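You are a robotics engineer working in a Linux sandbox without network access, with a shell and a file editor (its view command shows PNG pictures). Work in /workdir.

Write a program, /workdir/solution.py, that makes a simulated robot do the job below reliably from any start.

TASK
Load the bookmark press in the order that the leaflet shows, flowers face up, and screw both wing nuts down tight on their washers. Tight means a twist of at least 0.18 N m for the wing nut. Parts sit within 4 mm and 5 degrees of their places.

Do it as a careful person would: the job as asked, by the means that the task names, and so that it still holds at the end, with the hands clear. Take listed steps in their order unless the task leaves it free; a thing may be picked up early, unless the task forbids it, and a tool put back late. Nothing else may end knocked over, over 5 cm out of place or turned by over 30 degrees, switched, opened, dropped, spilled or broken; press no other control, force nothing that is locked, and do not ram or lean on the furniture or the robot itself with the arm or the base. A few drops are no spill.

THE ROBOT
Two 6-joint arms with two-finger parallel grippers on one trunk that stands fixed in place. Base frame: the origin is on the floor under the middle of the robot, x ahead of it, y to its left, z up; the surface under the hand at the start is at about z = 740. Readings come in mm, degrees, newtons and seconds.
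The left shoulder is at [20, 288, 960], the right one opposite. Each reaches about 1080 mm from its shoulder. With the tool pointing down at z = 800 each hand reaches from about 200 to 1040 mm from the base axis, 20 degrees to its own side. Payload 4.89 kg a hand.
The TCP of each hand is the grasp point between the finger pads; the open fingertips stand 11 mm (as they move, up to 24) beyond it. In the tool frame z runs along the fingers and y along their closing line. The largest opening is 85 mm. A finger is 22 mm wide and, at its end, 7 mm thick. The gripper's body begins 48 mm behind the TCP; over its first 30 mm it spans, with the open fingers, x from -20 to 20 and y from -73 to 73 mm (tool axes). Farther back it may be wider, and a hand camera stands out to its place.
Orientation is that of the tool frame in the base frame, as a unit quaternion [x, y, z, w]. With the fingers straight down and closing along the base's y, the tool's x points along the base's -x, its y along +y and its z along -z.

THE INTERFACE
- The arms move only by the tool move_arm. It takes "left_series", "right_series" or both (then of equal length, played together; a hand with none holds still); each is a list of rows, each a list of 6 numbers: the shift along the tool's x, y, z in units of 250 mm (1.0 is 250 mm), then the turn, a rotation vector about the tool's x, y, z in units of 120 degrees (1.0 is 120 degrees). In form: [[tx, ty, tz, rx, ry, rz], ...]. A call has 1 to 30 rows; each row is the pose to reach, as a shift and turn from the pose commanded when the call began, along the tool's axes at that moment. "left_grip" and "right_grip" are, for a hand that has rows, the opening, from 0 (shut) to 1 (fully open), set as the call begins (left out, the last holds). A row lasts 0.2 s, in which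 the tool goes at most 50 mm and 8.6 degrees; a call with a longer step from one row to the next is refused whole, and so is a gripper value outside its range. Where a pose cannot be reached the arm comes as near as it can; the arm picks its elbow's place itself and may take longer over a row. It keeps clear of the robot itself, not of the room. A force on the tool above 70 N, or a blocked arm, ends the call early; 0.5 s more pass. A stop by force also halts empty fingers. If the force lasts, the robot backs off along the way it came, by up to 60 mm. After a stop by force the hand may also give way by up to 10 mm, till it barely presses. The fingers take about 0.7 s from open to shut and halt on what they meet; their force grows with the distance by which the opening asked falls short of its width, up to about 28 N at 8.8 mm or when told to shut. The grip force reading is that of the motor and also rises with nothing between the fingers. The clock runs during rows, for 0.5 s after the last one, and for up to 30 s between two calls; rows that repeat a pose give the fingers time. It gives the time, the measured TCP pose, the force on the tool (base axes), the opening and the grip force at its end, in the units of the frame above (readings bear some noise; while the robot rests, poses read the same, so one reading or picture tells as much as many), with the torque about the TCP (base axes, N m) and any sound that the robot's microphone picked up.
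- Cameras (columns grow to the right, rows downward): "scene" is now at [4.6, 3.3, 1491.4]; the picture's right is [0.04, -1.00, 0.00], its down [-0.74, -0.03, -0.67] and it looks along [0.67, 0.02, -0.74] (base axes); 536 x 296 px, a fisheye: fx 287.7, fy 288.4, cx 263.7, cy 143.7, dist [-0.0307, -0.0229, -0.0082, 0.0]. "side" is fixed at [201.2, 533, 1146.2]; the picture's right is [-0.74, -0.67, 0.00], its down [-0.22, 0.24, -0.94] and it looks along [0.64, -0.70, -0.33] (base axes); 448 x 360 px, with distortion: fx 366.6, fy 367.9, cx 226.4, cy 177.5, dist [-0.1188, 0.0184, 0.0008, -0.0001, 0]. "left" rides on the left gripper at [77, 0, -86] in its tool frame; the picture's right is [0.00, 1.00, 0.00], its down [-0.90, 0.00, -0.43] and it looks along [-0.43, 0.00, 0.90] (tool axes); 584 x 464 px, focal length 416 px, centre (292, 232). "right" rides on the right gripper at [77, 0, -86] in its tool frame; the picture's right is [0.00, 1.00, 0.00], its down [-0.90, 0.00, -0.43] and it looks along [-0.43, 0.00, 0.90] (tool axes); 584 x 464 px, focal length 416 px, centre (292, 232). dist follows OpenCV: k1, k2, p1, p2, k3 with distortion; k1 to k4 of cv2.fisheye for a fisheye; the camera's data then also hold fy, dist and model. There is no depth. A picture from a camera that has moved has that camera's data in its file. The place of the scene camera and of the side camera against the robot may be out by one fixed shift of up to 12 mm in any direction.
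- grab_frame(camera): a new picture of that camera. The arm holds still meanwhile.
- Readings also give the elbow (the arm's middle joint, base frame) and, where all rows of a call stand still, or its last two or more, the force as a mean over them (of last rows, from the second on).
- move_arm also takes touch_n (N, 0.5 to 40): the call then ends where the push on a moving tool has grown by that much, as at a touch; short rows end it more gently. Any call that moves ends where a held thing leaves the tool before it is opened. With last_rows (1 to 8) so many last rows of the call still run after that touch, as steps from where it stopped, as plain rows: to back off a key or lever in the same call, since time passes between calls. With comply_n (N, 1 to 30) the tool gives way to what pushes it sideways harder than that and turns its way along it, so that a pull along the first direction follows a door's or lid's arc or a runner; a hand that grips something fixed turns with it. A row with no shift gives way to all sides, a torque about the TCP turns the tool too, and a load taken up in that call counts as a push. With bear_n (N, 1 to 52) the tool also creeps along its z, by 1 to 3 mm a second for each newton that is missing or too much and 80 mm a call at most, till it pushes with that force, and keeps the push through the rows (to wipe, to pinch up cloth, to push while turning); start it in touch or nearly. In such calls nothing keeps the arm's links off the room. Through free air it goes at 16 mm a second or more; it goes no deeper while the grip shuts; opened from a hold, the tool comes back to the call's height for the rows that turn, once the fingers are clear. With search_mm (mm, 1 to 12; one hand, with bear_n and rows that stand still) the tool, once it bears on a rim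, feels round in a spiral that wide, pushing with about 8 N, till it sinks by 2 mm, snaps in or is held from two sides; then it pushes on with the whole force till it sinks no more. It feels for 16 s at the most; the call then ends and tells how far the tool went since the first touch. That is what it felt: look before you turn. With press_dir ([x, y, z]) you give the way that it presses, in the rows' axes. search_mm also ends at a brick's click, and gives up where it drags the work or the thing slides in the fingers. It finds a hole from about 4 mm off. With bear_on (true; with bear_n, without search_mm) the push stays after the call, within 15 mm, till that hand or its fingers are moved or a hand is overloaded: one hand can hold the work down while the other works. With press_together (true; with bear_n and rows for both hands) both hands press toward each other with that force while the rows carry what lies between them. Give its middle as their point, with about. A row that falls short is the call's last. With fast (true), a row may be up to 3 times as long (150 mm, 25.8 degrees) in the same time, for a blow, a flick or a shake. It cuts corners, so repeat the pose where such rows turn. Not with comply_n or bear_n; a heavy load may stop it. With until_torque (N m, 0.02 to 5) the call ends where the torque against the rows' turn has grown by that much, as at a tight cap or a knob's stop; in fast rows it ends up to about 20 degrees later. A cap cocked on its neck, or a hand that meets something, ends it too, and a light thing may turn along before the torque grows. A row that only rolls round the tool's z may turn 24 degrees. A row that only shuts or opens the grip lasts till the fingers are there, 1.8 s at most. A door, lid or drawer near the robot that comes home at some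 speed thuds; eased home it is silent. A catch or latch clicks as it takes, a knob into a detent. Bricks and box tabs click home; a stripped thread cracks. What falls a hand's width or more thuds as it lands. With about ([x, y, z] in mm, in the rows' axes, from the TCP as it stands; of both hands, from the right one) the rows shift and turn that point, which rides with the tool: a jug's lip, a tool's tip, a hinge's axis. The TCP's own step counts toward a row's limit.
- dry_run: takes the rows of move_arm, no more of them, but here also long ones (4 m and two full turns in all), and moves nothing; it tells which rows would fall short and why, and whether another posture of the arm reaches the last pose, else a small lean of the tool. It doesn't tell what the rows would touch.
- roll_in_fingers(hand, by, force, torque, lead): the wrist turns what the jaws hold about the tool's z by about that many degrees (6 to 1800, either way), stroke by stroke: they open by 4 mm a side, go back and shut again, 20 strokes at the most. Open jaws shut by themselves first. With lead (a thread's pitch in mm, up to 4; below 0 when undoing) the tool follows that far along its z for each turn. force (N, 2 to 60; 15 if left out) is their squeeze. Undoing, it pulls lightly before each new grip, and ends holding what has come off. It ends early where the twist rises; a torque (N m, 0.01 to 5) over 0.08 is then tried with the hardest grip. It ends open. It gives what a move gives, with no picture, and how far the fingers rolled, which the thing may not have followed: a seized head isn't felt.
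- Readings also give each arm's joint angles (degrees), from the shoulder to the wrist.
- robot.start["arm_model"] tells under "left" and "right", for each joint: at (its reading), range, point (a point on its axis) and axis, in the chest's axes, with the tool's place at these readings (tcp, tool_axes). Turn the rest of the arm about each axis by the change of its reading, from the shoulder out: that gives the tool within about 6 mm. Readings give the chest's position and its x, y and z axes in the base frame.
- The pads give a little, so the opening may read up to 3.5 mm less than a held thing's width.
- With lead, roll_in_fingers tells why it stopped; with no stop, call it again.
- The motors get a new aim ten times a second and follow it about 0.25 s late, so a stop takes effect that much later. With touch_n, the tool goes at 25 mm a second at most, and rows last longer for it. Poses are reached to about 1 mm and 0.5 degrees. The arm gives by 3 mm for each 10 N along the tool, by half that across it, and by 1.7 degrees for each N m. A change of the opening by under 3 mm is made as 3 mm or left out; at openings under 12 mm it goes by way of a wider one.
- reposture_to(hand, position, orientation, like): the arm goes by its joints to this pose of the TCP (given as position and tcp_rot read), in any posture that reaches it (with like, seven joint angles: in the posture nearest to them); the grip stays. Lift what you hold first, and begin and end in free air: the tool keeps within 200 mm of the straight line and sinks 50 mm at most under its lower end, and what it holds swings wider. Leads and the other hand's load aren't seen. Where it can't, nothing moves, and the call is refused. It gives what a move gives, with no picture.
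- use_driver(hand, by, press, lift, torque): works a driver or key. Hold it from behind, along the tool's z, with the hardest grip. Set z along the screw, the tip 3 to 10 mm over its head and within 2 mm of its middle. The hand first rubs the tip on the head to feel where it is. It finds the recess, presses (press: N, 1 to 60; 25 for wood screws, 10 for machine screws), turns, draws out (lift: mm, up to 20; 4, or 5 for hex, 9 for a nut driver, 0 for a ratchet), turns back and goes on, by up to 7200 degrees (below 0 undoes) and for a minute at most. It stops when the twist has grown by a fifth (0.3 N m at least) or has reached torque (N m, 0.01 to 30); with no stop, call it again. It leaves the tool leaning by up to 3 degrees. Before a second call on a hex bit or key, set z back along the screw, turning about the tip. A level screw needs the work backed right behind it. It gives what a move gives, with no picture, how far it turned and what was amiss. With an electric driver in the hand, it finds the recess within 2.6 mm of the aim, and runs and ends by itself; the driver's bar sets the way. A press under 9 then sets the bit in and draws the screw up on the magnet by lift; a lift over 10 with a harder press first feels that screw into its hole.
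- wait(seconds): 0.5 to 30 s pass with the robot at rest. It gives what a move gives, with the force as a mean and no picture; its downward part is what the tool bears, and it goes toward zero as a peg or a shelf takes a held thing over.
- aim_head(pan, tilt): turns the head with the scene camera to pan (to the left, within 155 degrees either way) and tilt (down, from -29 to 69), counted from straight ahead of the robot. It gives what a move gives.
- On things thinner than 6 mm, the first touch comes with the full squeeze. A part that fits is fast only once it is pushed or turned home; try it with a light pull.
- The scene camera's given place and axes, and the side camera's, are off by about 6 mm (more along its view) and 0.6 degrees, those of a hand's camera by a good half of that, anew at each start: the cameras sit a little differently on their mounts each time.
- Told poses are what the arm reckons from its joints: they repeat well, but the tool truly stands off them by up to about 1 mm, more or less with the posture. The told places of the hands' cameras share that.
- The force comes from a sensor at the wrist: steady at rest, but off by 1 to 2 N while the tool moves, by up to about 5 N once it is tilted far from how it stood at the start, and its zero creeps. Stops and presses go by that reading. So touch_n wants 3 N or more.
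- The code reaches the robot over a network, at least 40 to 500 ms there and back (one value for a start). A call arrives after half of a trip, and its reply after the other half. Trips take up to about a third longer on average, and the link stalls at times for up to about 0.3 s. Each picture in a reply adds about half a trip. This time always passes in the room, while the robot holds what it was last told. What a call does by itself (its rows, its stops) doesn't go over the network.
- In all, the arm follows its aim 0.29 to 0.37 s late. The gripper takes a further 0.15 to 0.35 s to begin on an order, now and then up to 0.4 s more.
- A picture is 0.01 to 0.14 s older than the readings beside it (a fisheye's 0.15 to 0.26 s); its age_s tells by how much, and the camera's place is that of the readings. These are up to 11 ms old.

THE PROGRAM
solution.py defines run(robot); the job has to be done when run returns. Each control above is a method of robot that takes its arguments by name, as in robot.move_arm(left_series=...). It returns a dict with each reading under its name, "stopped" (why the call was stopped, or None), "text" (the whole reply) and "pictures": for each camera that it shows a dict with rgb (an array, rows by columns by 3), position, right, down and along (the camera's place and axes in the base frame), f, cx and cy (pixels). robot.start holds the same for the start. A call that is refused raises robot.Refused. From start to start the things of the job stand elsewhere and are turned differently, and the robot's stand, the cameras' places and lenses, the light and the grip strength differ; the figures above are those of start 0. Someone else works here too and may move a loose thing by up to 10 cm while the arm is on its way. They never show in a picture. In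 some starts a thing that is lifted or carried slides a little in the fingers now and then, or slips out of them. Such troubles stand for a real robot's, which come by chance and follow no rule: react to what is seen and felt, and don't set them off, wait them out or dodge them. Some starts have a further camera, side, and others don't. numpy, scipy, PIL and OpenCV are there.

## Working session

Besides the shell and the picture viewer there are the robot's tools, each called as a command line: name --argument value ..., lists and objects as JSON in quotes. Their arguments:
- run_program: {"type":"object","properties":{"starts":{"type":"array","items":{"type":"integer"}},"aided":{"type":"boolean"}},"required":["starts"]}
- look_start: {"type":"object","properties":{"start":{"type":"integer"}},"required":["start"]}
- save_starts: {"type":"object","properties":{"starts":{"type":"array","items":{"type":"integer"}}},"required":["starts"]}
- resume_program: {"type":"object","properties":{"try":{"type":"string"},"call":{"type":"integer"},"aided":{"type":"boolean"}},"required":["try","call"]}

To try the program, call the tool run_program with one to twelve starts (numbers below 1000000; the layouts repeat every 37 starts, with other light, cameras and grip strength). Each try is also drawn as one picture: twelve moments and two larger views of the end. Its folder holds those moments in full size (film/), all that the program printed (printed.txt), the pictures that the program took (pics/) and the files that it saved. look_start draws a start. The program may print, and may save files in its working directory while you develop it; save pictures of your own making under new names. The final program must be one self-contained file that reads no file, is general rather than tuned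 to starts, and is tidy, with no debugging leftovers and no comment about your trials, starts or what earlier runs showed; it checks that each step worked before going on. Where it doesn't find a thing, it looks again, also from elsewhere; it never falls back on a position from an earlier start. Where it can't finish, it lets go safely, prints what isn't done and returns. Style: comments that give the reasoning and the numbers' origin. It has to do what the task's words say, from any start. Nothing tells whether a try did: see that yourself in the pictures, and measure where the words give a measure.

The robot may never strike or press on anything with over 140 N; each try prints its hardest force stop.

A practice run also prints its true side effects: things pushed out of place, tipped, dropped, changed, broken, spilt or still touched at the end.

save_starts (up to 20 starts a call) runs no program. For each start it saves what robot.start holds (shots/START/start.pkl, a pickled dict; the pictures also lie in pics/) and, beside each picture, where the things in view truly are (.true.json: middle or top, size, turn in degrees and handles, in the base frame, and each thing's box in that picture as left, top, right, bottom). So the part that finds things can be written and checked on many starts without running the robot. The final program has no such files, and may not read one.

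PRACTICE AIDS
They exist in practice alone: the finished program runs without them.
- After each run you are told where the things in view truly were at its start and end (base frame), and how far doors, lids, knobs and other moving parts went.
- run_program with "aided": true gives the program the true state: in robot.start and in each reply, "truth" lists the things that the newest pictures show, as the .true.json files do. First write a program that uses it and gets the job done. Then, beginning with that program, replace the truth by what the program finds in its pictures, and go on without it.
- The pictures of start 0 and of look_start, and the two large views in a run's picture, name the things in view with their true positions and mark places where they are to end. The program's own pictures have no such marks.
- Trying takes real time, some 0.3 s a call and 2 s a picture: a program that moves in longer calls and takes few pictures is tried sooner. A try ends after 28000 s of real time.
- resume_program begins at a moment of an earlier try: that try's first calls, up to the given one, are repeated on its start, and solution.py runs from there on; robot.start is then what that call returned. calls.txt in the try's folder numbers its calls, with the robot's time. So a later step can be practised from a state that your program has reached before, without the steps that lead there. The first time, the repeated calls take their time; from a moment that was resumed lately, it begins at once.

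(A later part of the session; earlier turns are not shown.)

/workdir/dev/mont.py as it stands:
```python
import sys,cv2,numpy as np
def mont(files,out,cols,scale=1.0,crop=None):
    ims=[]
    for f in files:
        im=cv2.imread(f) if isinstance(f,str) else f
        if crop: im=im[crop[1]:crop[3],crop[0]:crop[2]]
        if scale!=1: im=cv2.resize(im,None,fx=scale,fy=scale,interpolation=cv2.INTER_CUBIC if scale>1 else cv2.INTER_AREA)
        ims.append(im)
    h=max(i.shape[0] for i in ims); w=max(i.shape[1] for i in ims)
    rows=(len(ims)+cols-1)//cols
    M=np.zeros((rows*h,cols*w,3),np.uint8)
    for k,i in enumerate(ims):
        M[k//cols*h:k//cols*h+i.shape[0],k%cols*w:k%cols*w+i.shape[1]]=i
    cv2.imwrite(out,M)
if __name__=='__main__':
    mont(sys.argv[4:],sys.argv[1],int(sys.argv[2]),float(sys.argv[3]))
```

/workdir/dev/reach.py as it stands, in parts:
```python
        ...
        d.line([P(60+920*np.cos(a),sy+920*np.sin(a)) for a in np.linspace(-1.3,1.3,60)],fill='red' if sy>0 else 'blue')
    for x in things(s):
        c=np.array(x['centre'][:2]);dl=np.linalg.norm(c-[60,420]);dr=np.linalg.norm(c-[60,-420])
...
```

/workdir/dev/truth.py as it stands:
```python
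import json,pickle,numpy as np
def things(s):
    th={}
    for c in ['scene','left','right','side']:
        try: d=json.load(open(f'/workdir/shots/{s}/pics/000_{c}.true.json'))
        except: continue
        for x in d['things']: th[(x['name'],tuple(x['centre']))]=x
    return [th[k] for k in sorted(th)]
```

View /workdir/tmp/m.png

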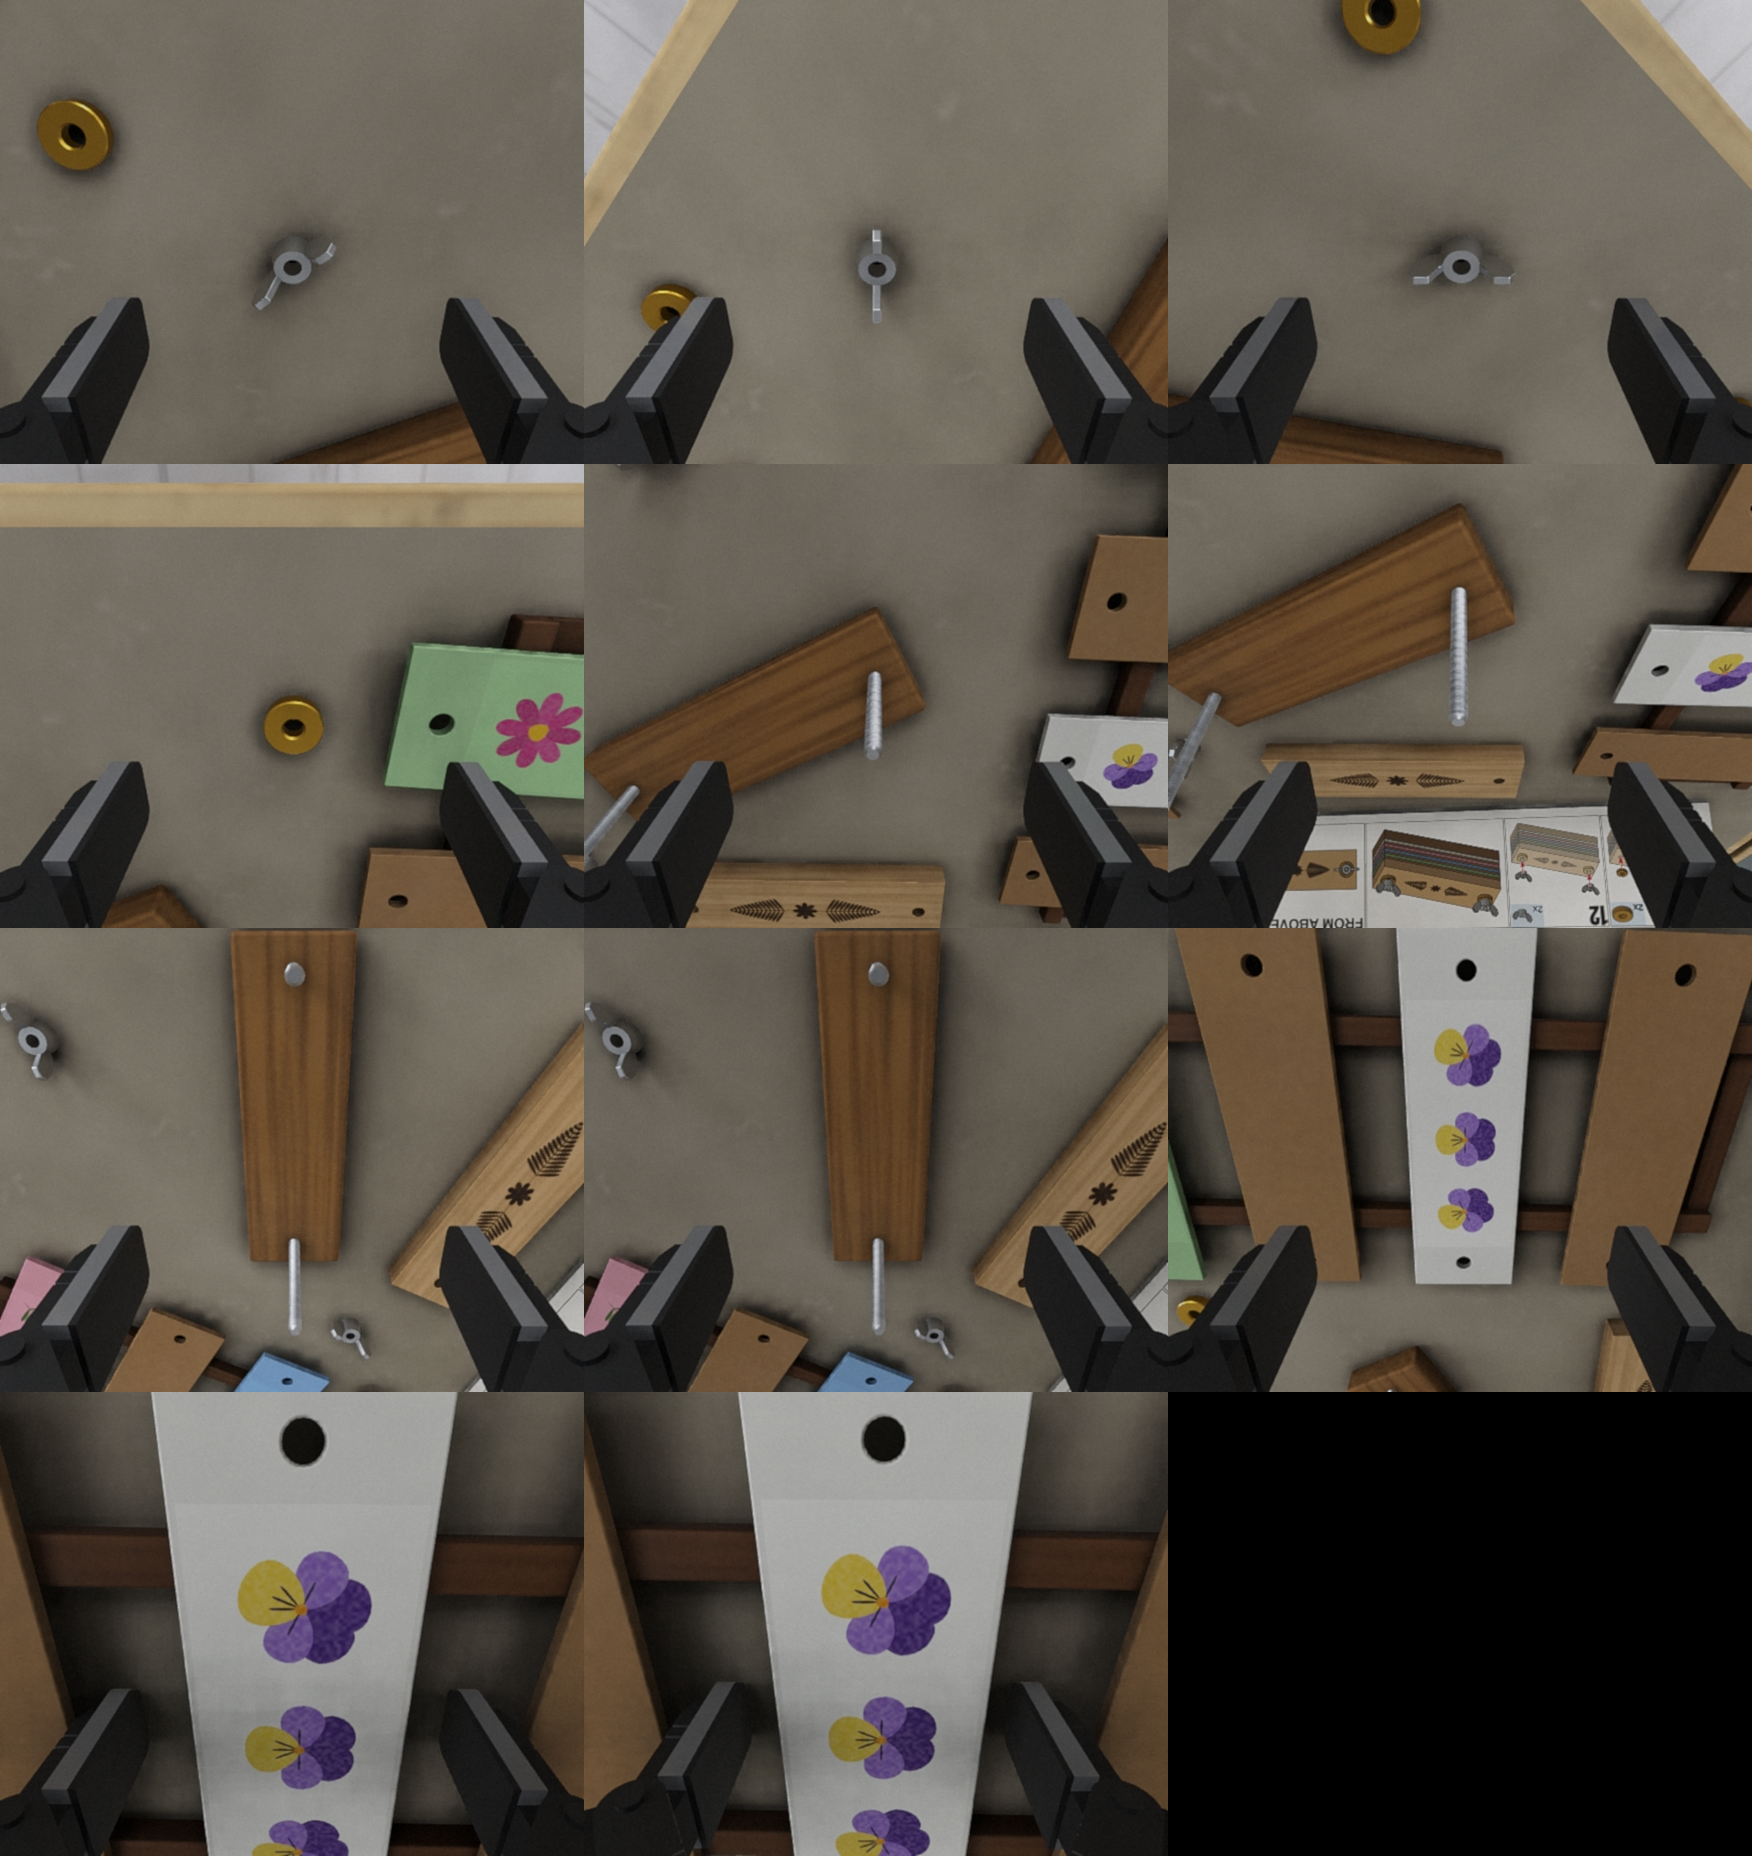

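```bash
cd /workdir/dev; sed -i "s/    for x in things(s):/    for x in [t for t in things(s) if 'yaw' in t]:/" reach.py; python3 reach.py | tail -15
```

```text
22 16 ['cover 929', 'cover 916', 'base L969 R837', 'top 946']
23 16 ['cover 916', 'base L941 R833', 'top 946']
24 16 ['base L906 R843', 'top 937']
25 16 ['cover 942', 'base L994 R809']
26 16 ['base L921 R852', 'top 947']
27 16 ['cover 935', 'base L942 R844']
28 16 ['base L931 R837', 'top 935']
29 15 ['cover 941', 'cover 917', 'base L964 R893', 'top 972']
30 16 ['cover 922', 'cover 968', 'base L925 R799']
31 15 ['base L922 R751']
32 16 ['base L972 R833', 'top 928']
33 16 ['cover 923', 'base L937 R830', 'thick 950', 'top 920']
34 15 ['cover 933', 'base L853 R770', 'top 916']
35 14 ['cover 988', 'base L1007 R824', 'top 959']
36 16 ['cover 942', 'base L957 R773']
```

View /workdir/tmp/m.png

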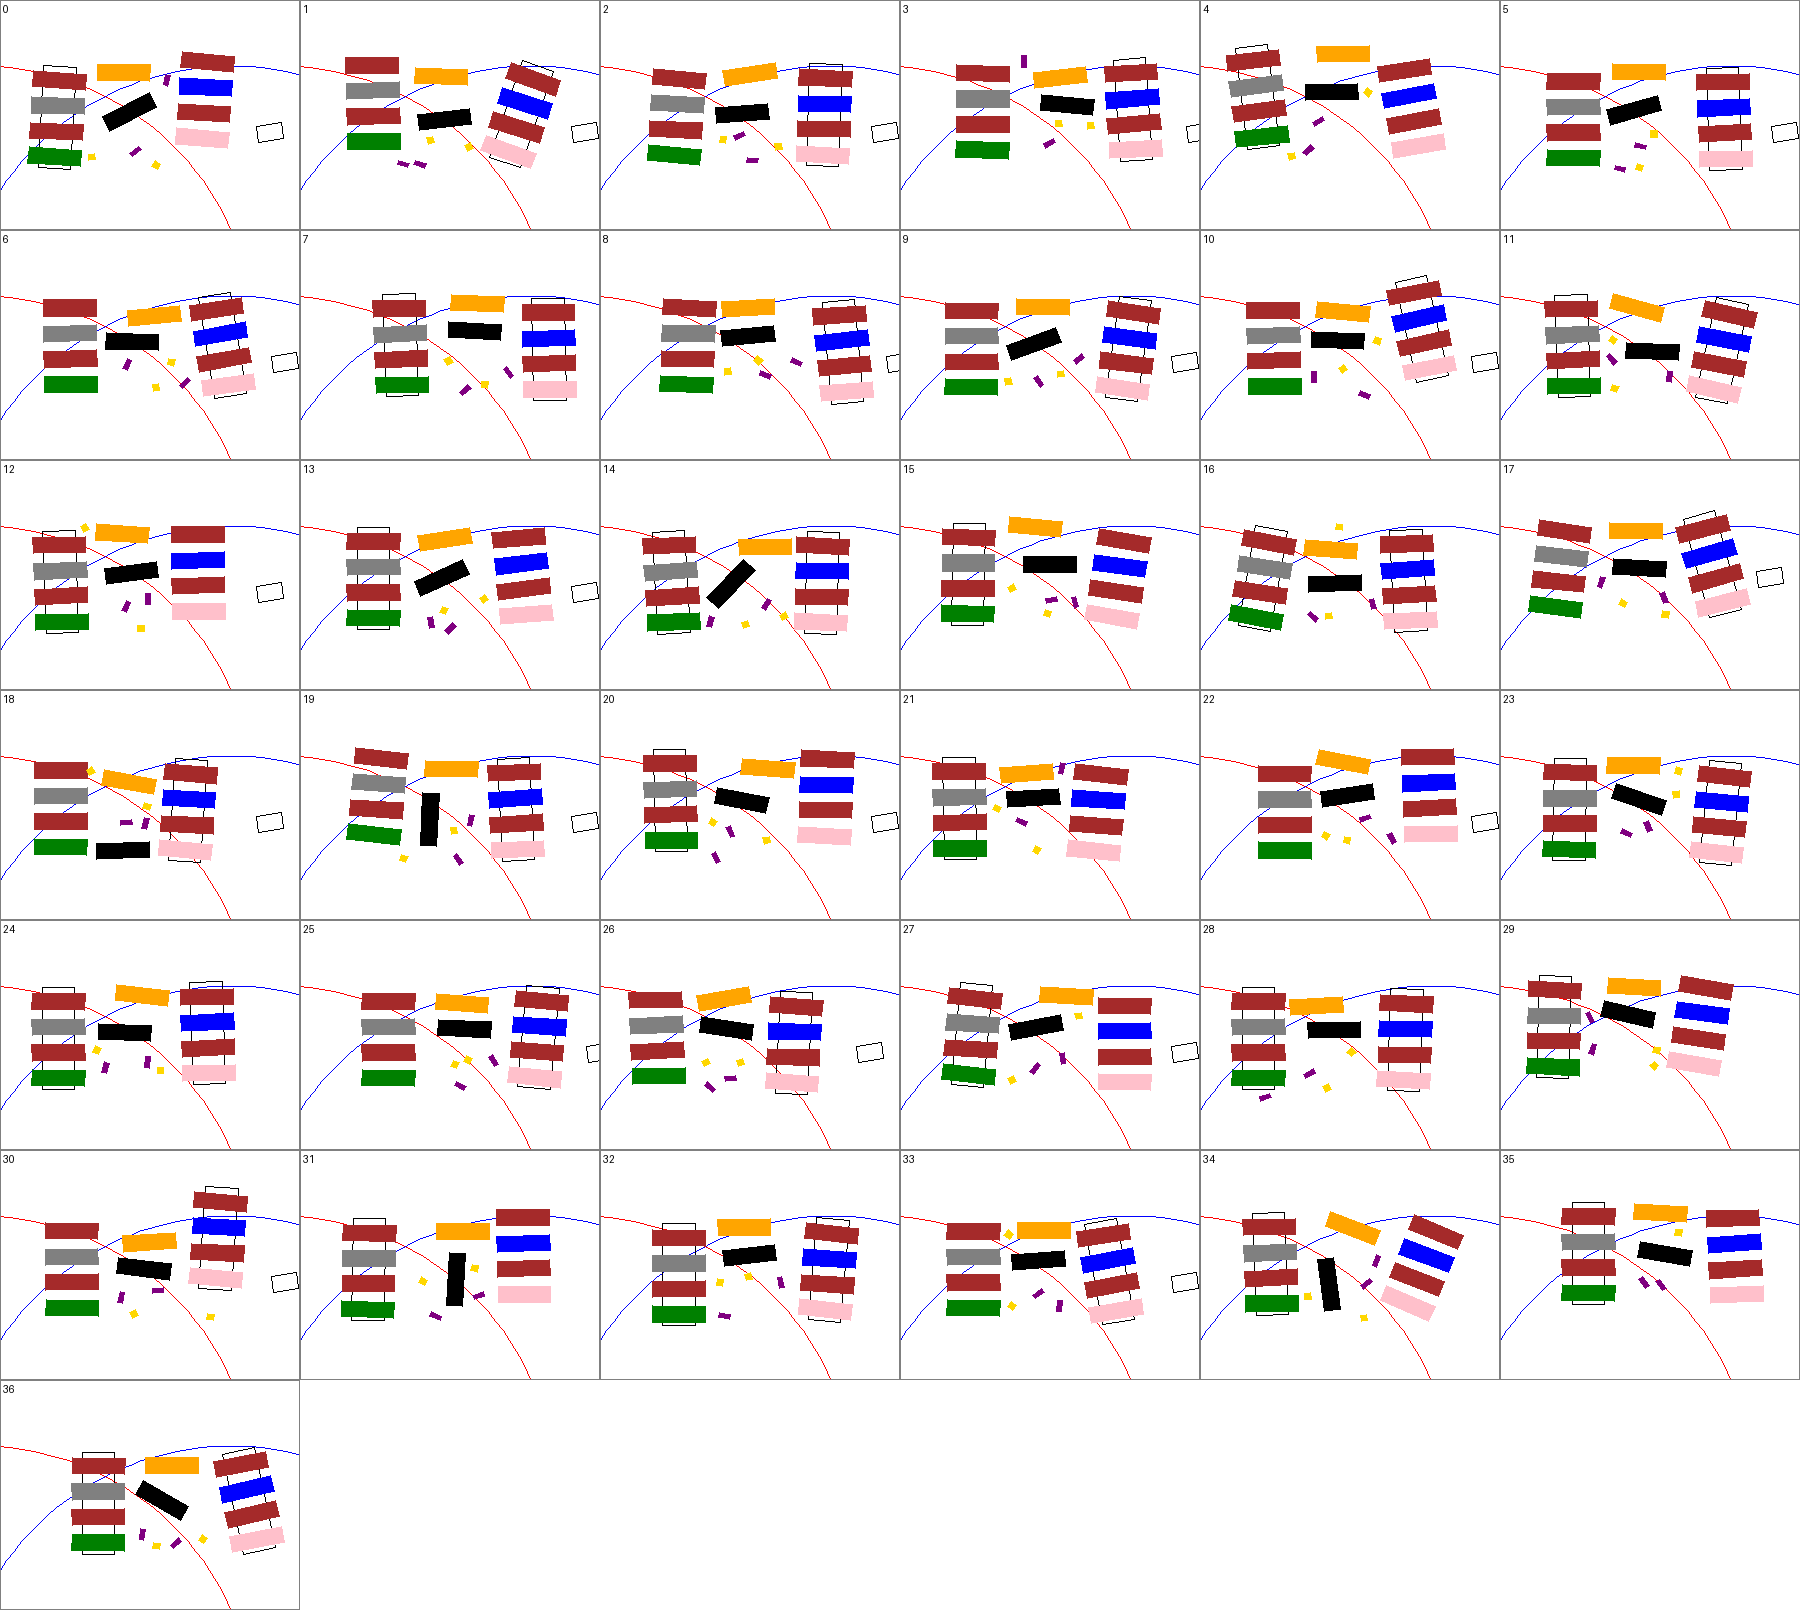

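```bash
cd /workdir; cat > dev/lib0.py <<'E'
import numpy as np, pickle
from scipy.spatial.transform import Rotation as Rot
np.set_printoptions(precision=2,suppress=True,linewidth=200)
LOG=[]
class Arm:
    def __init__(s,robot,side):
        s.r=robot; s.side=side; s.upd(robot.start)
    def upd(s,o):
        s.o=o; s.p=np.array(o[s.side+'_position'],float); s.R=Rot.from_quat(o[s.side+'_tcp_rot']).as_matrix()
        s.gap=o[s.side+'_finger_gap']; s.f=np.array(o[s.side+'_ft_force']); s.t=np.array(o[s.side+'_torque'])
    def go(s,p=None,R=None,step=45,grip=None,hold=2,dstep=8,**kw):
        R=s.R if R is None else R; p=s.p if p is None else np.array(p,float)
        while True:
            d=s.R.T@(p-s.p); rv=Rot.from_matrix(s.R.T@R).as_rotvec()
            n=max(1,int(np.ceil(np.linalg.norm(d)/step)),int(np.ceil(np.degrees(np.linalg.norm(rv))/dstep)))
            m=min(n,30-hold)
            rows=[list(d*k/n/250)+list(np.degrees(rv)*k/n/120) for k in range(1,m+1)]
            rows+=[rows[-1]]*hold
            a={s.side+'_series':[[float(v) for v in r] for r in rows]}
            if grip is not None: a[s.side+'_grip']=float(np.clip(grip/85,0,1))
            o=s.r.move_arm(**a,**kw); s.upd(o)
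            if o['stopped']:
                print('stopped:',o['stopped']); return o
            if m==n: return o
    def grip(s,g,n=5):
        o=s.r.move_arm(**{s.side+'_series':[[0]*6]*n,s.side+'_grip':float(np.clip(g/85,0,1))}); s.upd(o); return o
    def wait(s,t=0.5): s.upd(s.r.wait(seconds=t))
    def eul(s): return Rot.from_matrix(s.R@np.diag([-1,1,-1])).as_euler('xyz',degrees=True)
    def say(s,n=''): print(n,s.p,s.eul(),'gap',s.gap,s.o[s.side+'_grasp_force'],'f',s.f,'t',s.t,'T',s.o['time_s'])
    def shot(s,name=''):
        g=s.r.grab_frame(camera=s.side); LOG.append((name,s.side,s.p.copy(),s.R.copy(),g['pictures'][s.side],g.get('truth'))); return g
def down(yaw=0,pitch=0,roll=0):
    return Rot.from_euler('y',-pitch,degrees=True).as_matrix()@Rot.from_euler('x',roll,degrees=True).as_matrix()@Rot.from_euler('z',yaw,degrees=True).as_matrix()@np.diag([-1.,1,-1])
E
cat dev/lib0.py > solution.py; cat >> solution.py <<'E'
def run(robot):
    L=Arm(robot,'left'); R=Arm(robot,'right')
    print(dir(robot))
    # precision
    T=[760,160,860]
    L.go(T,down(0),hold=0); L.say('h0'); L.wait(); L.say('w'); L.wait(); L.say('w')
    L.go(T,down(0)); L.say('corr'); L.go(T,down(0)); L.say('corr')
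    for d in (0.3,0.6,0.9,0.6,0.3,0): L.go([760+d,160+d,860],down(d/2)); L.say('small %.1f'%d)
    # calibration views about the green blotter/card
    for p,r in (([720,165,860],down(0)),([720,165,860],down(-90)),([720,165,860],down(90)),([720,165,860],down(135)),([720,165,950],down(0)),([700,165,820],down(0)),([700,165,860],down(0,-25)),([720,165,860],down(0,0,20)),([720,165,860],down(0,0,-20)),([720,165,860],down(-135))):
        if np.abs(Rot.from_matrix(L.R.T@r).magnitude())>2.6: L.go(p,down(0))
        L.go(p,r,hold=3); L.shot('cal')
    # fingertip heights
    L.go([730,-20,860],down(0))
    for g in (85,66,54,40,22,10,0):
        L.go([730,-20,772],down(0),grip=g,hold=4); L.go([730,-20,745],step=2,touch_n=3,hold=0); L.say('touch %d'%g); L.wait(); L.say('   rest')
        if g==0: print(L.o['text'])
        L.go([730,-20,772])
    # cross bar and batten
    L.go([730,-20,800]); L.go([640,169,800],down(-93)); L.go([640,169,780]); L.go([640,169,760],step=2,touch_n=3,hold=0); L.say('bar'); L.wait(); L.say(); L.shot('bar'); L.go([640,169,820])
    # strip
    L.go([847,157,820],down(-92),grip=68); L.go([847,157,790],down(-92)); L.go([847,157,764.5],down(-92),step=10); L.say('at strip'); L.grip(0); L.say('grip'); L.shot('grip')
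    L.go([847,157,830],step=20); L.say('lift'); L.shot('held')
    L.go([847,157,764.5],step=20); L.grip(68); L.go([847,157,850]); L.go([650,300,950],down(0))
    # base
    R.go([827,-82,900],down(-63),grip=70); R.go([827,-82,860],down(-63)); R.shot('base'); R.go([827,-82,790],down(-63),step=20);R.go([827,-82,764],down(-63),step=5,touch_n=6); R.say('at base'); R.wait(); R.say(); R.grip(0); R.say('grip'); R.shot('basegrip')
    R.go([827,-82,772],step=4); R.wait(1); R.say('lifted'); R.go([760,-100,772],down(-100),step=15); R.go([760,-100,764],step=4); R.say('down'); R.grip(70); R.go([760,-100,900]); R.shot('after')
    pickle.dump(LOG,open('log.pkl','wb'))
E
```

```text
(no output)
```

run_program --starts '[0]' --aided true

```text
start 0: the program ran to its end; ended at 175 s after 94 calls; force stops 0; side effects: none; picture: runs/005_start0/film.png
truly, at the start (base frame, mm): press base middle [827.0, -82.0, 781.0], turned -63.0 degrees; white blotter middle [847.0, 157.0, 751.0], turned -92.0 degrees; cover card middle [931.0, 152.0, 751.0], turned -94.0 degrees; pink blotter middle [739.0, -324.0, 751.0], turned -95.0 degrees; cover card middle [824.0, -330.0, 751.0], turned -93.0 degrees; blue blotter middle [909.0, -336.0, 751.0], turned -93.0 degrees; cover card middle [994.0, -342.0, 751.0], turned -95.0 degrees; green blotter middle [677.0, 167.0, 751.0], turned -94.0 degrees; cover card middle [762.0, 162.0, 751.0], turned -92.0 degrees; top board middle [958.0, -62.0, 747.0], turned -91.0 degrees; thick washer middle [677.0, 44.0, 743.0], turned 7.0 degrees; thick washer middle [649.0, -171.0, 743.0], turned 60.0 degrees; wing nut middle [695.0, -102.0, 749.0], turned -49.0 degrees; wing nut middle [933.0, -206.0, 749.0], turned 165.0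 degrees; batten rest middle [809.0, 159.0, 744.0], turned -93.0 degrees; viola seed tin middle [758.0, -550.0, 748.0], turned -82.0 degrees
truly, at the end (base frame, mm): press base middle [759.0, -101.0, 781.0], turned -100.0 degrees; white blotter middle [847.0, 157.0, 751.0], turned -92.0 degrees; cover card middle [932.0, 152.0, 751.0], turned -94.0 degrees; pink blotter middle [739.0, -324.0, 751.0], turned -95.0 degrees; cover card middle [824.0, -330.0, 751.0], turned -93.0 degrees; blue blotter middle [909.0, -336.0, 751.0], turned -93.0 degrees; cover card middle [994.0, -342.0, 751.0], turned -95.0 degrees; green blotter middle [678.0, 167.0, 751.0], turned -94.0 degrees; cover card middle [762.0, 162.0, 751.0], turned -92.0 degrees; top board middle [958.0, -62.0, 747.0], turned -91.0 degrees; thick washer middle [677.0, 44.0, 743.0], turned 7.0 degrees; thick washer middle [649.0, -171.0, 743.0], turned 60.0 degrees; wing nut middle [695.0, -102.0, 749.0], turned -49.0 degrees; wing nut middle [933.0, -206.0, 749.0], turned 165.0 degrees; batten rest middle [809.0, 159.0, 744.0], turned -93.0 degrees; batten rest middle [871.0, -333.0, 744.0], turned -94.0 degrees
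p 10.4 0.1 f [ 0.1 -0.2  0.7] t [0.02 0.02 0.  ] T 104.3
stopped: stopped in row 6 (left hand): the force on the tool changed by as much as was asked; the commanded pose now lies on the row's line, as far along as the tool got
touch 0 [730.  -19.7 763.8] [-0.23 -0.23  0.  ] gap 0.0 19.9 f [ 0.1 -0.2  1.5] t [0.03 0.03 0.03] T 109.8
   rest [730.  -19.8 763.8] [-0.23 -0.23  0.  ] gap 0.0 20.0 f [ 0.2 -0.2  0.7] t [0.02 0.01 0.03] T 111.2
time_s: 111.2
left_position: [730.0, -19.8, 763.8]
left_tcp_rot: [0.0, 1.0, -0.002, 0.002]
left_ft_force: [0.2, -0.2, 0.7]
left_mean force: [0.2, -0.14, 0.87]
left_torque: [0.02, 0.01, 0.03]
left_finger_gap: 0.0
left_grasp_force: 20.0
left_joint angles: [23.6, 55.4, 0.0, 64.7, 120.3, 89.9, 23.6]
left_elbow: [377.8, 272.8, 1202.1]
right_position: [617.1, -365.9, 1100.0]
right_tcp_rot: [-0.001, 1.0, -0.003, 0.001]
right_ft_force: [-0.1, 0.6, 0.2]
right_mean force: [-0.09, 0.56, 0.1]
right_torque: [-0.1, 0.01, 0.01]
right_finger_gap: 85.1
right_grasp_force: 0.0
right_joint angles: [-8.2, 7.2, 0.0, 88.7, 96.0, 90.3, -8.3]
right_elbow: [114.0, -420.9, 1382.0]
chest position: [-0.1, 0.0, 960.0]
chest axes: [[1.0, 0.0, 0.0], [0.0, 1.0, 0.0], [0.0, 0.0, 1.0]]
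head pan, tilt: [2.1, 48.1]
stopped: stopped in row 8 (left hand): the force on the tool changed by as much as was asked; the commanded pose now lies on the row's line, as far along as the tool got
bar [639.8 169.  770.5] [ -0.24  -0.09 -93.  ] gap 0.0 20.4 f [-0.1  0.2  0.7] t [-0.03 -0.02  0.01] T 121.8
 [639.8 169.  770.7] [ -0.24  -0.09 -93.  ] gap 0.0 20.6 f [-0.1  0.2  0.6] t [-0.02 -0.02  0.02] T 123.1
at strip [847.6 157.5 764.7] [  0.32   0.17 -91.94] gap 68.0 0.2 f [-0.3  0.3  0.5] t [-0.04 -0.06  0.  ] T 131.1
grip [847.5 157.4 765. ] [  0.32   0.17 -91.94] gap 54.1 27.5 f [-0.1  0.3  0.7] t [-0.05 -0.04  0.02] T 133.7
lift [846.8 157.1 830.2] [  0.32   0.17 -91.94] gap 54.1 27.8 f [-0.2 -0.3  0. ] t [ 0.04 -0.05 -0.01] T 136.3
at base [827.3 -82.1 764.8] [ -0.08  -0.32 -62.93] gap 70.1 0.1 f [-0.1  0.6 -0.2] t [-0.1  0.   0. ] T 156.7
 [827.3 -82.1 764.9] [ -0.14  -0.22 -62.93] gap 70.4 0.1 f [-0.2  0.5 -0.1] t [-0.09 -0.02  0.  ] T 158.0
grip [827.2 -81.7 764.9] [ -0.1   -0.06 -63.09] gap 54.1 27.6 f [ 0.8 -0.3  2.6] t [-0.05  0.07 -0.09] T 160.5
lifted [826.9 -82.  771.3] [ -0.1   -0.06 -63.09] gap 54.1 27.5 f [ 0.6  0.2 -2.2] t [-0.06  0.09  0.  ] T 164.6
down [ 759.6 -100.5  765. ] [ -0.16  -0.01 -99.9 ] gap 54.1 28.1 f [0.5 0.6 1.6] t [0.02 0.11 0.03] T 168.8
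```

```bash
cd /workdir; grep -v '^stopped' runs/005_start0/printed.txt | head -26 | cut -c1-400; python3 dev/mont.py tmp/m.png 3 0.7 $(ls runs/005_start0/pics/*.png | tail -n 6)
```

```text
['Refused', '__class__', '__delattr__', '__dict__', '__dir__', '__doc__', '__eq__', '__firstlineno__', '__format__', '__ge__', '__getattr__', '__getattribute__', '__getstate__', '__gt__', '__hash__', '__init__', '__init_subclass__', '__le__', '__lt__', '__module__', '__ne__', '__new__', '__reduce__', '__reduce_ex__', '__repr__', '__setattr__', '__sizeof__', '__static_attributes__', '__str__', '__s
h0 [760.  160.2 860.7] [-0.11  0.23 -0.11] gap 85.1 0.1 f [0.1 0.1 0.4] t [-0.01  0.02  0.  ] T 2.0
w [759.7 160.1 860.5] [-0.11  0.    0.  ] gap 85.1 0.0 f [ 0.2 -0.2  0.3] t [0.02 0.01 0.02] T 3.3
w [759.7 160.1 860.5] [-0.11  0.    0.  ] gap 85.1 0.1 f [ 0.2 -0.2  0. ] t [0.02 0.01 0.02] T 4.6
corr [759.9 160.  859.4] [-0.11  0.    0.  ] gap 85.1 0.0 f [0.1 0.2 0.5] t [-0.03  0.    0.01] T 6.2
corr [759.9 160.  860.6] [-0.11  0.    0.  ] gap 85.1 0.1 f [0.  0.1 0.4] t [-0.03  0.    0.01] T 7.7
small 0.3 [761.3 159.9 859.5] [ 0.46  0.   -0.11] gap 85.1 0.1 f [0.2 0.1 0.5] t [-0.03  0.03  0.  ] T 9.2
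small 0.6 [759.5 160.8 860.4] [-0.11  0.    0.46] gap 85.1 0.1 f [ 0.2 -0.1  0.2] t [-0.01  0.02  0.01] T 10.7
small 0.9 [761.7 160.8 859.6] [-0.11  0.    0.57] gap 85.1 0.1 f [-0.1  0.2  0.2] t [-0.05 -0.02 -0.02] T 12.3
small 0.6 [760.6 160.7 859.6] [-0.11  0.    0.46] gap 85.1 0.0 f [0.4 0.  0.1] t [ 0.    0.04 -0.01] T 13.8
small 0.3 [759.6 160.8 860.5] [-0.11 -0.   -0.11] gap 85.1 0.1 f [0.4 0.5 0.3] t [-0.06  0.06  0.  ] T 15.3
small 0.0 [759.8 159.4 859.4] [0.34 0.   0.  ] gap 85.1 0.0 f [ 0.1 -0.5  0. ] t [0.09 0.02 0.  ] T 16.8
touch 85 [730.4 -19.5 750.6] [ 0.11 -0.11 -0.  ] gap 85.1 0.1 f [0.2 0.4 0.9] t [-0.05  0.01  0.02] T 67.3
   rest [730.4 -19.6 750.6] [ 0.23 -0.11 -0.  ] gap 85.1 0.1 f [0.2 0.3 0.8] t [-0.05  0.02  0.02] T 68.6
touch 66 [729.9 -19.7 757.4] [ 0.11 -0.11 -0.  ] gap 66.4 0.2 f [0.6 0.4 1.2] t [-0.04  0.07  0.01] T 74.9
   rest [729.9 -19.8 757.4] [ 0.23 -0.11 -0.  ] gap 66.4 0.0 f [0.3 0.3 0.9] t [-0.03  0.05  0.01] T 76.2
touch 54 [730.1 -20.2 760. ] [-0.23  0.23 -0.  ] gap 54.4 0.1 f [-0.1 -0.1  1.3] t [ 0.   -0.02  0.  ] T 82.2
   rest [730.1 -20.1 760. ] [-0.23  0.23 -0.  ] gap 54.4 0.0 f [-0.2  0.2  1. ] t [-0.04 -0.02  0.01] T 83.5
touch 40 [730.3 -19.8 762.4] [-0.23 -0.23  0.  ] gap 40.3 0.0 f [-0.2 -0.5  1. ] t [0.06 0.   0.01] T 89.2
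   rest [730.4 -19.8 762.4] [-0.23 -0.23  0.  ] gap 40.3 0.1 f [ 0.1 -0.4  0.4] t [0.05 0.01 0.  ] T 90.6
touch 22 [729.6 -19.7 764.1] [ 0.23 -0.23 -0.  ] gap 22.4 0.1 f [-0.1  0.2  1. ] t [-0.01  0.    0.03] T 96.1
   rest [729.6 -19.7 764.1] [ 0.23 -0.23 -0.  ] gap 22.4 0.1 f [0.  0.1 0.6] t [-0.01  0.01  0.03] T 97.4
touch 10 [730.2 -20.  764.2] [0.23 0.34 0.  ] gap 10.4 0.1 f [0.1 0.2 0.9] t [-0.05  0.04 -0.01] T 103.0
   rest [730.3 -19.9 764.2] [0.34 0.34 0.  ] gap 10.4 0.1 f [ 0.1 -0.2  0.7] t [0.02 0.02 0.  ] T 104.3
touch 0 [730.  -19.7 763.8] [-0.23 -0.23  0.  ] gap 0.0 19.9 f [ 0.1 -0.2  1.5] t [0.03 0.03 0.03] T 109.8
   rest [730.  -19.8 763.8] [-0.23 -0.23  0.  ] gap 0.0 20.0 f [ 0.2 -0.2  0.7] t [0.02 0.01 0.03] T 111.2
```

View /workdir/tmp/m.png

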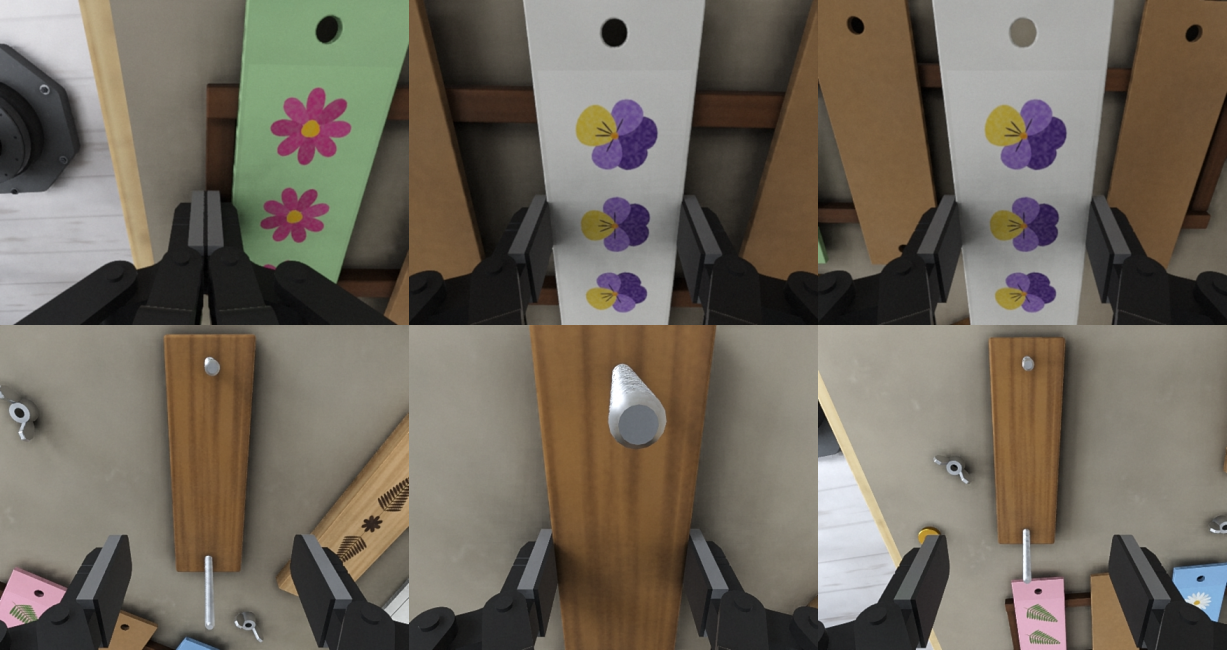

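```bash
cd /workdir; cat dev/lib0.py > solution.py; cat >> solution.py <<'E'
def run(robot):
    L=Arm(robot,'left'); R=Arm(robot,'right')
    L.go([760,-60,860],down(0),hold=3); L.wait(); p0=L.p.copy(); e0=L.eul(); c=np.zeros(6)
    def step(d,n=1,hold=2):
        nonlocal c
        d=np.array(d,float); c=c+d
        row=np.r_[-d[0]/250,d[1]/250,-d[2]/250,-d[3]/120,d[4]/120,-d[5]/120]
        L.upd(robot.move_arm(left_series=[list(row*k/n) for k in range(1,n+1)]+[list(row)]*hold))
        print(c,'err',L.p-p0-c[:3],L.eul()-e0-c[3:],L.o['left_joint angles'])
    for ax in (0,1,2,5):
        print('axis',ax)
        for v in (0.1,0.2,0.3,0.5,1,-0.1,-0.2,-0.3,-0.5,-1):
            d=np.zeros(6); d[ax]=v; step(d)
    print('vertical')
    for k in range(2):
        step([0,0,10,0,0,0],2); step([0,0,-10,0,0,0],2);step([0,0,-10,0,0,0],10);step([0,0,10,0,0,0],10)
    step([0]*6);step([0]*6,1,10)
E
```

```text
(no output)
```

run_program --starts '[0]'

```text
start 0: the program ran to its end; ended at 90 s after 52 calls; force stops 0; side effects: none; picture: runs/006_start0/film.png
truly, at the start (base frame, mm): press base middle [827.0, -82.0, 781.0], turned -63.0 degrees; white blotter middle [847.0, 157.0, 751.0], turned -92.0 degrees; cover card middle [931.0, 152.0, 751.0], turned -94.0 degrees; pink blotter middle [739.0, -324.0, 751.0], turned -95.0 degrees; cover card middle [824.0, -330.0, 751.0], turned -93.0 degrees; blue blotter middle [909.0, -336.0, 751.0], turned -93.0 degrees; cover card middle [994.0, -342.0, 751.0], turned -95.0 degrees; green blotter middle [677.0, 167.0, 751.0], turned -94.0 degrees; cover card middle [762.0, 162.0, 751.0], turned -92.0 degrees; top board middle [958.0, -62.0, 747.0], turned -91.0 degrees; thick washer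 middle [677.0, 44.0, 743.0], turned 7.0 degrees; thick washer middle [649.0, -171.0, 743.0], turned 60.0 degrees; wing nut middle [695.0, -102.0, 749.0], turned -49.0 degrees; wing nut middle [933.0, -206.0, 749.0], turned 165.0 degrees; batten rest middle [809.0, 159.0, 744.0], turned -93.0 degrees; viola seed tin middle [758.0, -550.0, 748.0], turned -82.0 degrees
truly, at the end (base frame, mm): press base middle [827.0, -82.0, 781.0], turned -63.0 degrees; white blotter middle [847.0, 157.0, 751.0], turned -92.0 degrees; cover card middle [931.0, 152.0, 751.0], turned -94.0 degrees; pink blotter middle [739.0, -324.0, 751.0], turned -95.0 degrees; cover card middle [824.0, -330.0, 751.0], turned -93.0 degrees; blue blotter middle [909.0, -336.0, 751.0], turned -93.0 degrees; cover card middle [994.0, -342.0, 751.0], turned -95.0 degrees; green blotter middle [677.0, 167.0, 751.0], turned -94.0 degrees; cover card middle [762.0, 162.0, 751.0], turned -92.0 degrees; top board middle [958.0, -62.0, 747.0], turned -91.0 degrees; thick washer middle [677.0, 44.0, 743.0], turned 7.0 degrees; thick washer middle [649.0, -171.0, 743.0], turned 60.0 degrees; wing nut middle [695.0, -102.0, 749.0], turned -49.0 degrees; wing nut middle [933.0, -206.0, 749.0], turned 165.0 degrees; batten rest middle [809.0, 159.0, 744.0], turned -93.0 degrees; batten rest middle [871.0, -333.0, 744.0], turned -94.0 degrees
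-0.1  0.3] [0.   0.   0.11] [25.4, 57.0, 0.0, 45.9, 102.9, 89.9, 25.3]
[0.  0.  1.5 0.  0.  0. ] err [1.1 0.  0.6] [0.   0.   0.11] [25.4, 57.0, 0.0, 45.9, 102.9, 89.9, 25.3]
[0. 0. 1. 0. 0. 0.] err [ 1.1 -0.3  0.1] [0.   0.   0.11] [25.4, 57.1, 0.0, 45.9, 103.0, 89.9, 25.3]
[0. 0. 0. 0. 0. 0.] err [ 1.  -0.1  0.3] [0.   0.   0.11] [25.4, 57.1, 0.0, 46.0, 103.1, 89.9, 25.3]
axis 5
[0.  0.  0.  0.  0.  0.1] err [1.  0.  0.3] [0.   0.   0.01] [25.4, 57.1, 0.0, 46.0, 103.1, 89.9, 25.3]
[0.  0.  0.  0.  0.  0.3] err [1.  0.  0.3] [0.   0.   0.27] [25.4, 57.1, 0.0, 46.0, 103.1, 89.9, 25.8]
[0.  0.  0.  0.  0.  0.6] err [ 1.  -0.1  0.3] [ 0.    0.   -0.03] [25.4, 57.1, 0.0, 46.0, 103.1, 89.9, 25.8]
[0.  0.  0.  0.  0.  1.1] err [ 0.9 -0.1  0.3] [0.   0.   0.05] [25.4, 57.1, 0.0, 46.0, 103.1, 89.9, 26.3]
[0.  0.  0.  0.  0.  2.1] err [ 0.9 -0.1  0.4] [0.   0.   0.08] [25.4, 57.1, 0.0, 46.0, 103.1, 89.9, 27.3]
[0. 0. 0. 0. 0. 2.] err [ 0.9 -0.1  0.4] [0.   0.   0.18] [25.4, 57.1, 0.0, 46.0, 103.1, 89.9, 27.3]
[0.  0.  0.  0.  0.  1.8] err [ 0.9 -0.1  0.3] [0.   0.   0.38] [25.4, 57.1, 0.0, 46.0, 103.1, 89.9, 27.3]
[0.  0.  0.  0.  0.  1.5] err [ 0.9 -0.1  0.4] [0.  0.  0.1] [25.4, 57.1, 0.0, 46.0, 103.1, 89.9, 26.8]
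[0. 0. 0. 0. 0. 1.] err [ 0.9 -0.1  0.4] [0.   0.   0.15] [25.4, 57.1, 0.0, 46.0, 103.1, 89.9, 26.3]
[0. 0. 0. 0. 0. 0.] err [ 0.9 -0.1  0.4] [-0.11 -0.    0.  ] [25.4, 57.1, 0.0, 46.0, 103.1, 89.9, 25.3]
vertical
[ 0.  0. 10.  0.  0.  0.] err [ 1.1 -0.3  0.1] [-0.11  0.    0.11] [25.4, 56.7, 0.0, 45.3, 102.0, 89.9, 25.3]
[0. 0. 0. 0. 0. 0.] err [ 0.9 -0.2  0.2] [-0.11  0.11 -0.  ] [25.4, 57.1, 0.0, 46.1, 103.1, 89.9, 25.3]
[  0.   0. -10.   0.   0.   0.] err [ 1.  -0.3  0.1] [-0.    0.11 -0.  ] [25.4, 57.5, 0.0, 46.7, 104.2, 89.9, 25.3]
[0. 0. 0. 0. 0. 0.] err [ 0.6 -0.1  0.3] [-0.11 -0.    0.  ] [25.4, 57.0, 0.0, 46.1, 103.1, 89.9, 25.3]
[ 0.  0. 10.  0.  0.  0.] err [0.8 0.  0.7] [-0.11 -0.    0.  ] [25.4, 56.6, 0.0, 45.4, 102.0, 89.9, 25.3]
[0. 0. 0. 0. 0. 0.] err [ 0.6 -0.1  0.8] [0.   0.11 0.11] [25.4, 57.0, 0.0, 46.1, 103.1, 89.9, 25.3]
[  0.   0. -10.   0.   0.   0.] err [0.7 0.2 0.9] [-0.11 -0.    0.  ] [25.4, 57.4, 0.0, 46.8, 104.2, 89.9, 25.3]
[0. 0. 0. 0. 0. 0.] err [0.5 0.1 0.4] [-0.11 -0.    0.  ] [25.4, 57.0, 0.0, 46.2, 103.1, 89.9, 25.3]
[0. 0. 0. 0. 0. 0.] err [0.5 0.1 0.3] [-0.11  0.11  0.11] [25.4, 57.0, 0.0, 46.2, 103.1, 89.9, 25.3]
[0. 0. 0. 0. 0. 0.] err [0.5 0.1 0.3] [-0.    0.11 -0.  ] [25.4, 57.0, 0.0, 46.2, 103.1, 89.9, 25.3]
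```

```bash
cd /workdir; cat runs/006_start0/printed.txt | tr -s ' ' | head -32
```

```text
axis 0
[0.1 0. 0. 0. 0. 0. ] err [-0.1 0. 0. ] [0. 0. 0.] [25.4, 57.0, 0.0, 46.3, 103.2, 89.9, 25.3]
[0.3 0. 0. 0. 0. 0. ] err [0.9 0. 0. ] [0. 0. 0.11] [25.4, 57.1, 0.0, 46.0, 103.1, 89.9, 25.3]
[0.6 0. 0. 0. 0. 0. ] err [ 0.6 -0.1 0. ] [0. 0. 0.11] [25.4, 57.1, 0.0, 46.0, 103.1, 89.9, 25.3]
[1.1 0. 0. 0. 0. 0. ] err [ 0.1 -0.1 0. ] [0. 0. 0.11] [25.4, 57.1, 0.0, 46.0, 103.1, 89.9, 25.3]
[2.1 0. 0. 0. 0. 0. ] err [ 0.2 -0.1 0.1] [0. 0. 0.11] [25.3, 57.3, 0.0, 45.7, 102.9, 89.9, 25.3]
[2. 0. 0. 0. 0. 0.] err [ 0.3 -0.2 0.2] [0. 0. 0.11] [25.3, 57.3, 0.0, 45.7, 102.9, 89.9, 25.3]
[1.8 0. 0. 0. 0. 0. ] err [ 0.5 -0.2 0.2] [0. 0. 0.11] [25.3, 57.3, 0.0, 45.7, 102.9, 89.9, 25.3]
[1.5 0. 0. 0. 0. 0. ] err [ 0.8 -0.1 0.2] [0. 0. 0.11] [25.3, 57.3, 0.0, 45.7, 102.9, 89.9, 25.3]
[1. 0. 0. 0. 0. 0.] err [ 1.3 -0.1 0.2] [0. 0. 0.11] [25.3, 57.3, 0.0, 45.7, 102.9, 89.9, 25.3]
[0. 0. 0. 0. 0. 0.] err [ 1.1 -0.2 0. ] [0. 0. 0.11] [25.4, 57.1, 0.0, 46.0, 103.1, 89.9, 25.3]
axis 1
[0. 0.1 0. 0. 0. 0. ] err [ 1.1 -0.3 0. ] [0. 0. 0.11] [25.4, 57.1, 0.0, 46.0, 103.1, 89.9, 25.3]
[0. 0.3 0. 0. 0. 0. ] err [ 1.1 -0.5 0. ] [0. 0. 0.11] [25.4, 57.1, 0.0, 46.0, 103.1, 89.9, 25.3]
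[0. 0.6 0. 0. 0. 0. ] err [0. 0.2 0. ] [0. 0. 0.11] [25.3, 56.8, 0.0, 46.5, 103.3, 89.9, 25.3]
[0. 1.1 0. 0. 0. 0. ] err [ 0. -0.3 0. ] [0. 0. 0.11] [25.3, 56.8, 0.0, 46.5, 103.3, 89.9, 25.3]
[0. 2.1 0. 0. 0. 0. ] err [ 1.2 -0.3 0. ] [0. 0. 0.11] [25.2, 56.9, 0.0, 46.4, 103.3, 89.9, 25.2]
[0. 2. 0. 0. 0. 0.] err [ 1.2 -0.2 0. ] [0. 0. 0.11] [25.2, 56.9, 0.0, 46.4, 103.3, 89.9, 25.2]
[0. 1.8 0. 0. 0. 0. ] err [ 1.2 -0. 0. ] [0. 0. 0.11] [25.2, 56.9, 0.0, 46.4, 103.3, 89.9, 25.2]
[0. 1.5 0. 0. 0. 0. ] err [1.2 0.3 0. ] [0. 0. 0.11] [25.2, 56.9, 0.0, 46.4, 103.3, 89.9, 25.2]
[0. 1. 0. 0. 0. 0.] err [ 0.3 -0.1 0.2] [0. 0. 0.11] [25.3, 56.8, 0.0, 46.5, 103.3, 89.9, 25.3]
[0. 0. 0. 0. 0. 0.] err [ 0.1 -0.2 0. ] [0. 0. 0.11] [25.4, 57.0, 0.0, 46.3, 103.2, 89.9, 25.3]
axis 2
[0. 0. 0.1 0. 0. 0. ] err [ 0.1 -0.2 -0.1] [0. 0. 0.11] [25.4, 57.0, 0.0, 46.3, 103.2, 89.9, 25.3]
[0. 0. 0.3 0. 0. 0. ] err [ 0.1 -0.2 -0.3] [0. 0. 0.11] [25.4, 57.0, 0.0, 46.3, 103.2, 89.9, 25.3]
[0. 0. 0.6 0. 0. 0. ] err [ 0.1 -0.2 0.5] [0. 0. 0.11] [25.4, 56.9, 0.0, 46.2, 103.1, 89.9, 25.3]
[0. 0. 1.1 0. 0. 0. ] err [ 0.1 -0.2 0. ] [0. 0. 0.11] [25.4, 56.9, 0.0, 46.2, 103.1, 89.9, 25.3]
[0. 0. 2.1 0. 0. 0. ] err [ 1.1 0. -0.1] [0. 0. 0.11] [25.4, 57.0, 0.0, 45.9, 102.9, 89.9, 25.3]
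[0. 0. 2. 0. 0. 0.] err [1.1 0. 0.1] [0. 0. 0.11] [25.4, 57.0, 0.0, 45.9, 102.9, 89.9, 25.3]
[0. 0. 1.8 0. 0. 0. ] err [ 1.1 -0.1 0.3] [0. 0. 0.11] [25.4, 57.0, 0.0, 45.9, 102.9, 89.9, 25.3]
[0. 0. 1.5 0. 0. 0. ] err [1.1 0. 0.6] [0. 0. 0.11] [25.4, 57.0, 0.0, 45.9, 102.9, 89.9, 25.3]
[0. 0. 1. 0. 0. 0.] err [ 1.1 -0.3 0.1] [0. 0. 0.11] [25.4, 57.1, 0.0, 45.9, 103.0, 89.9, 25.3]
```

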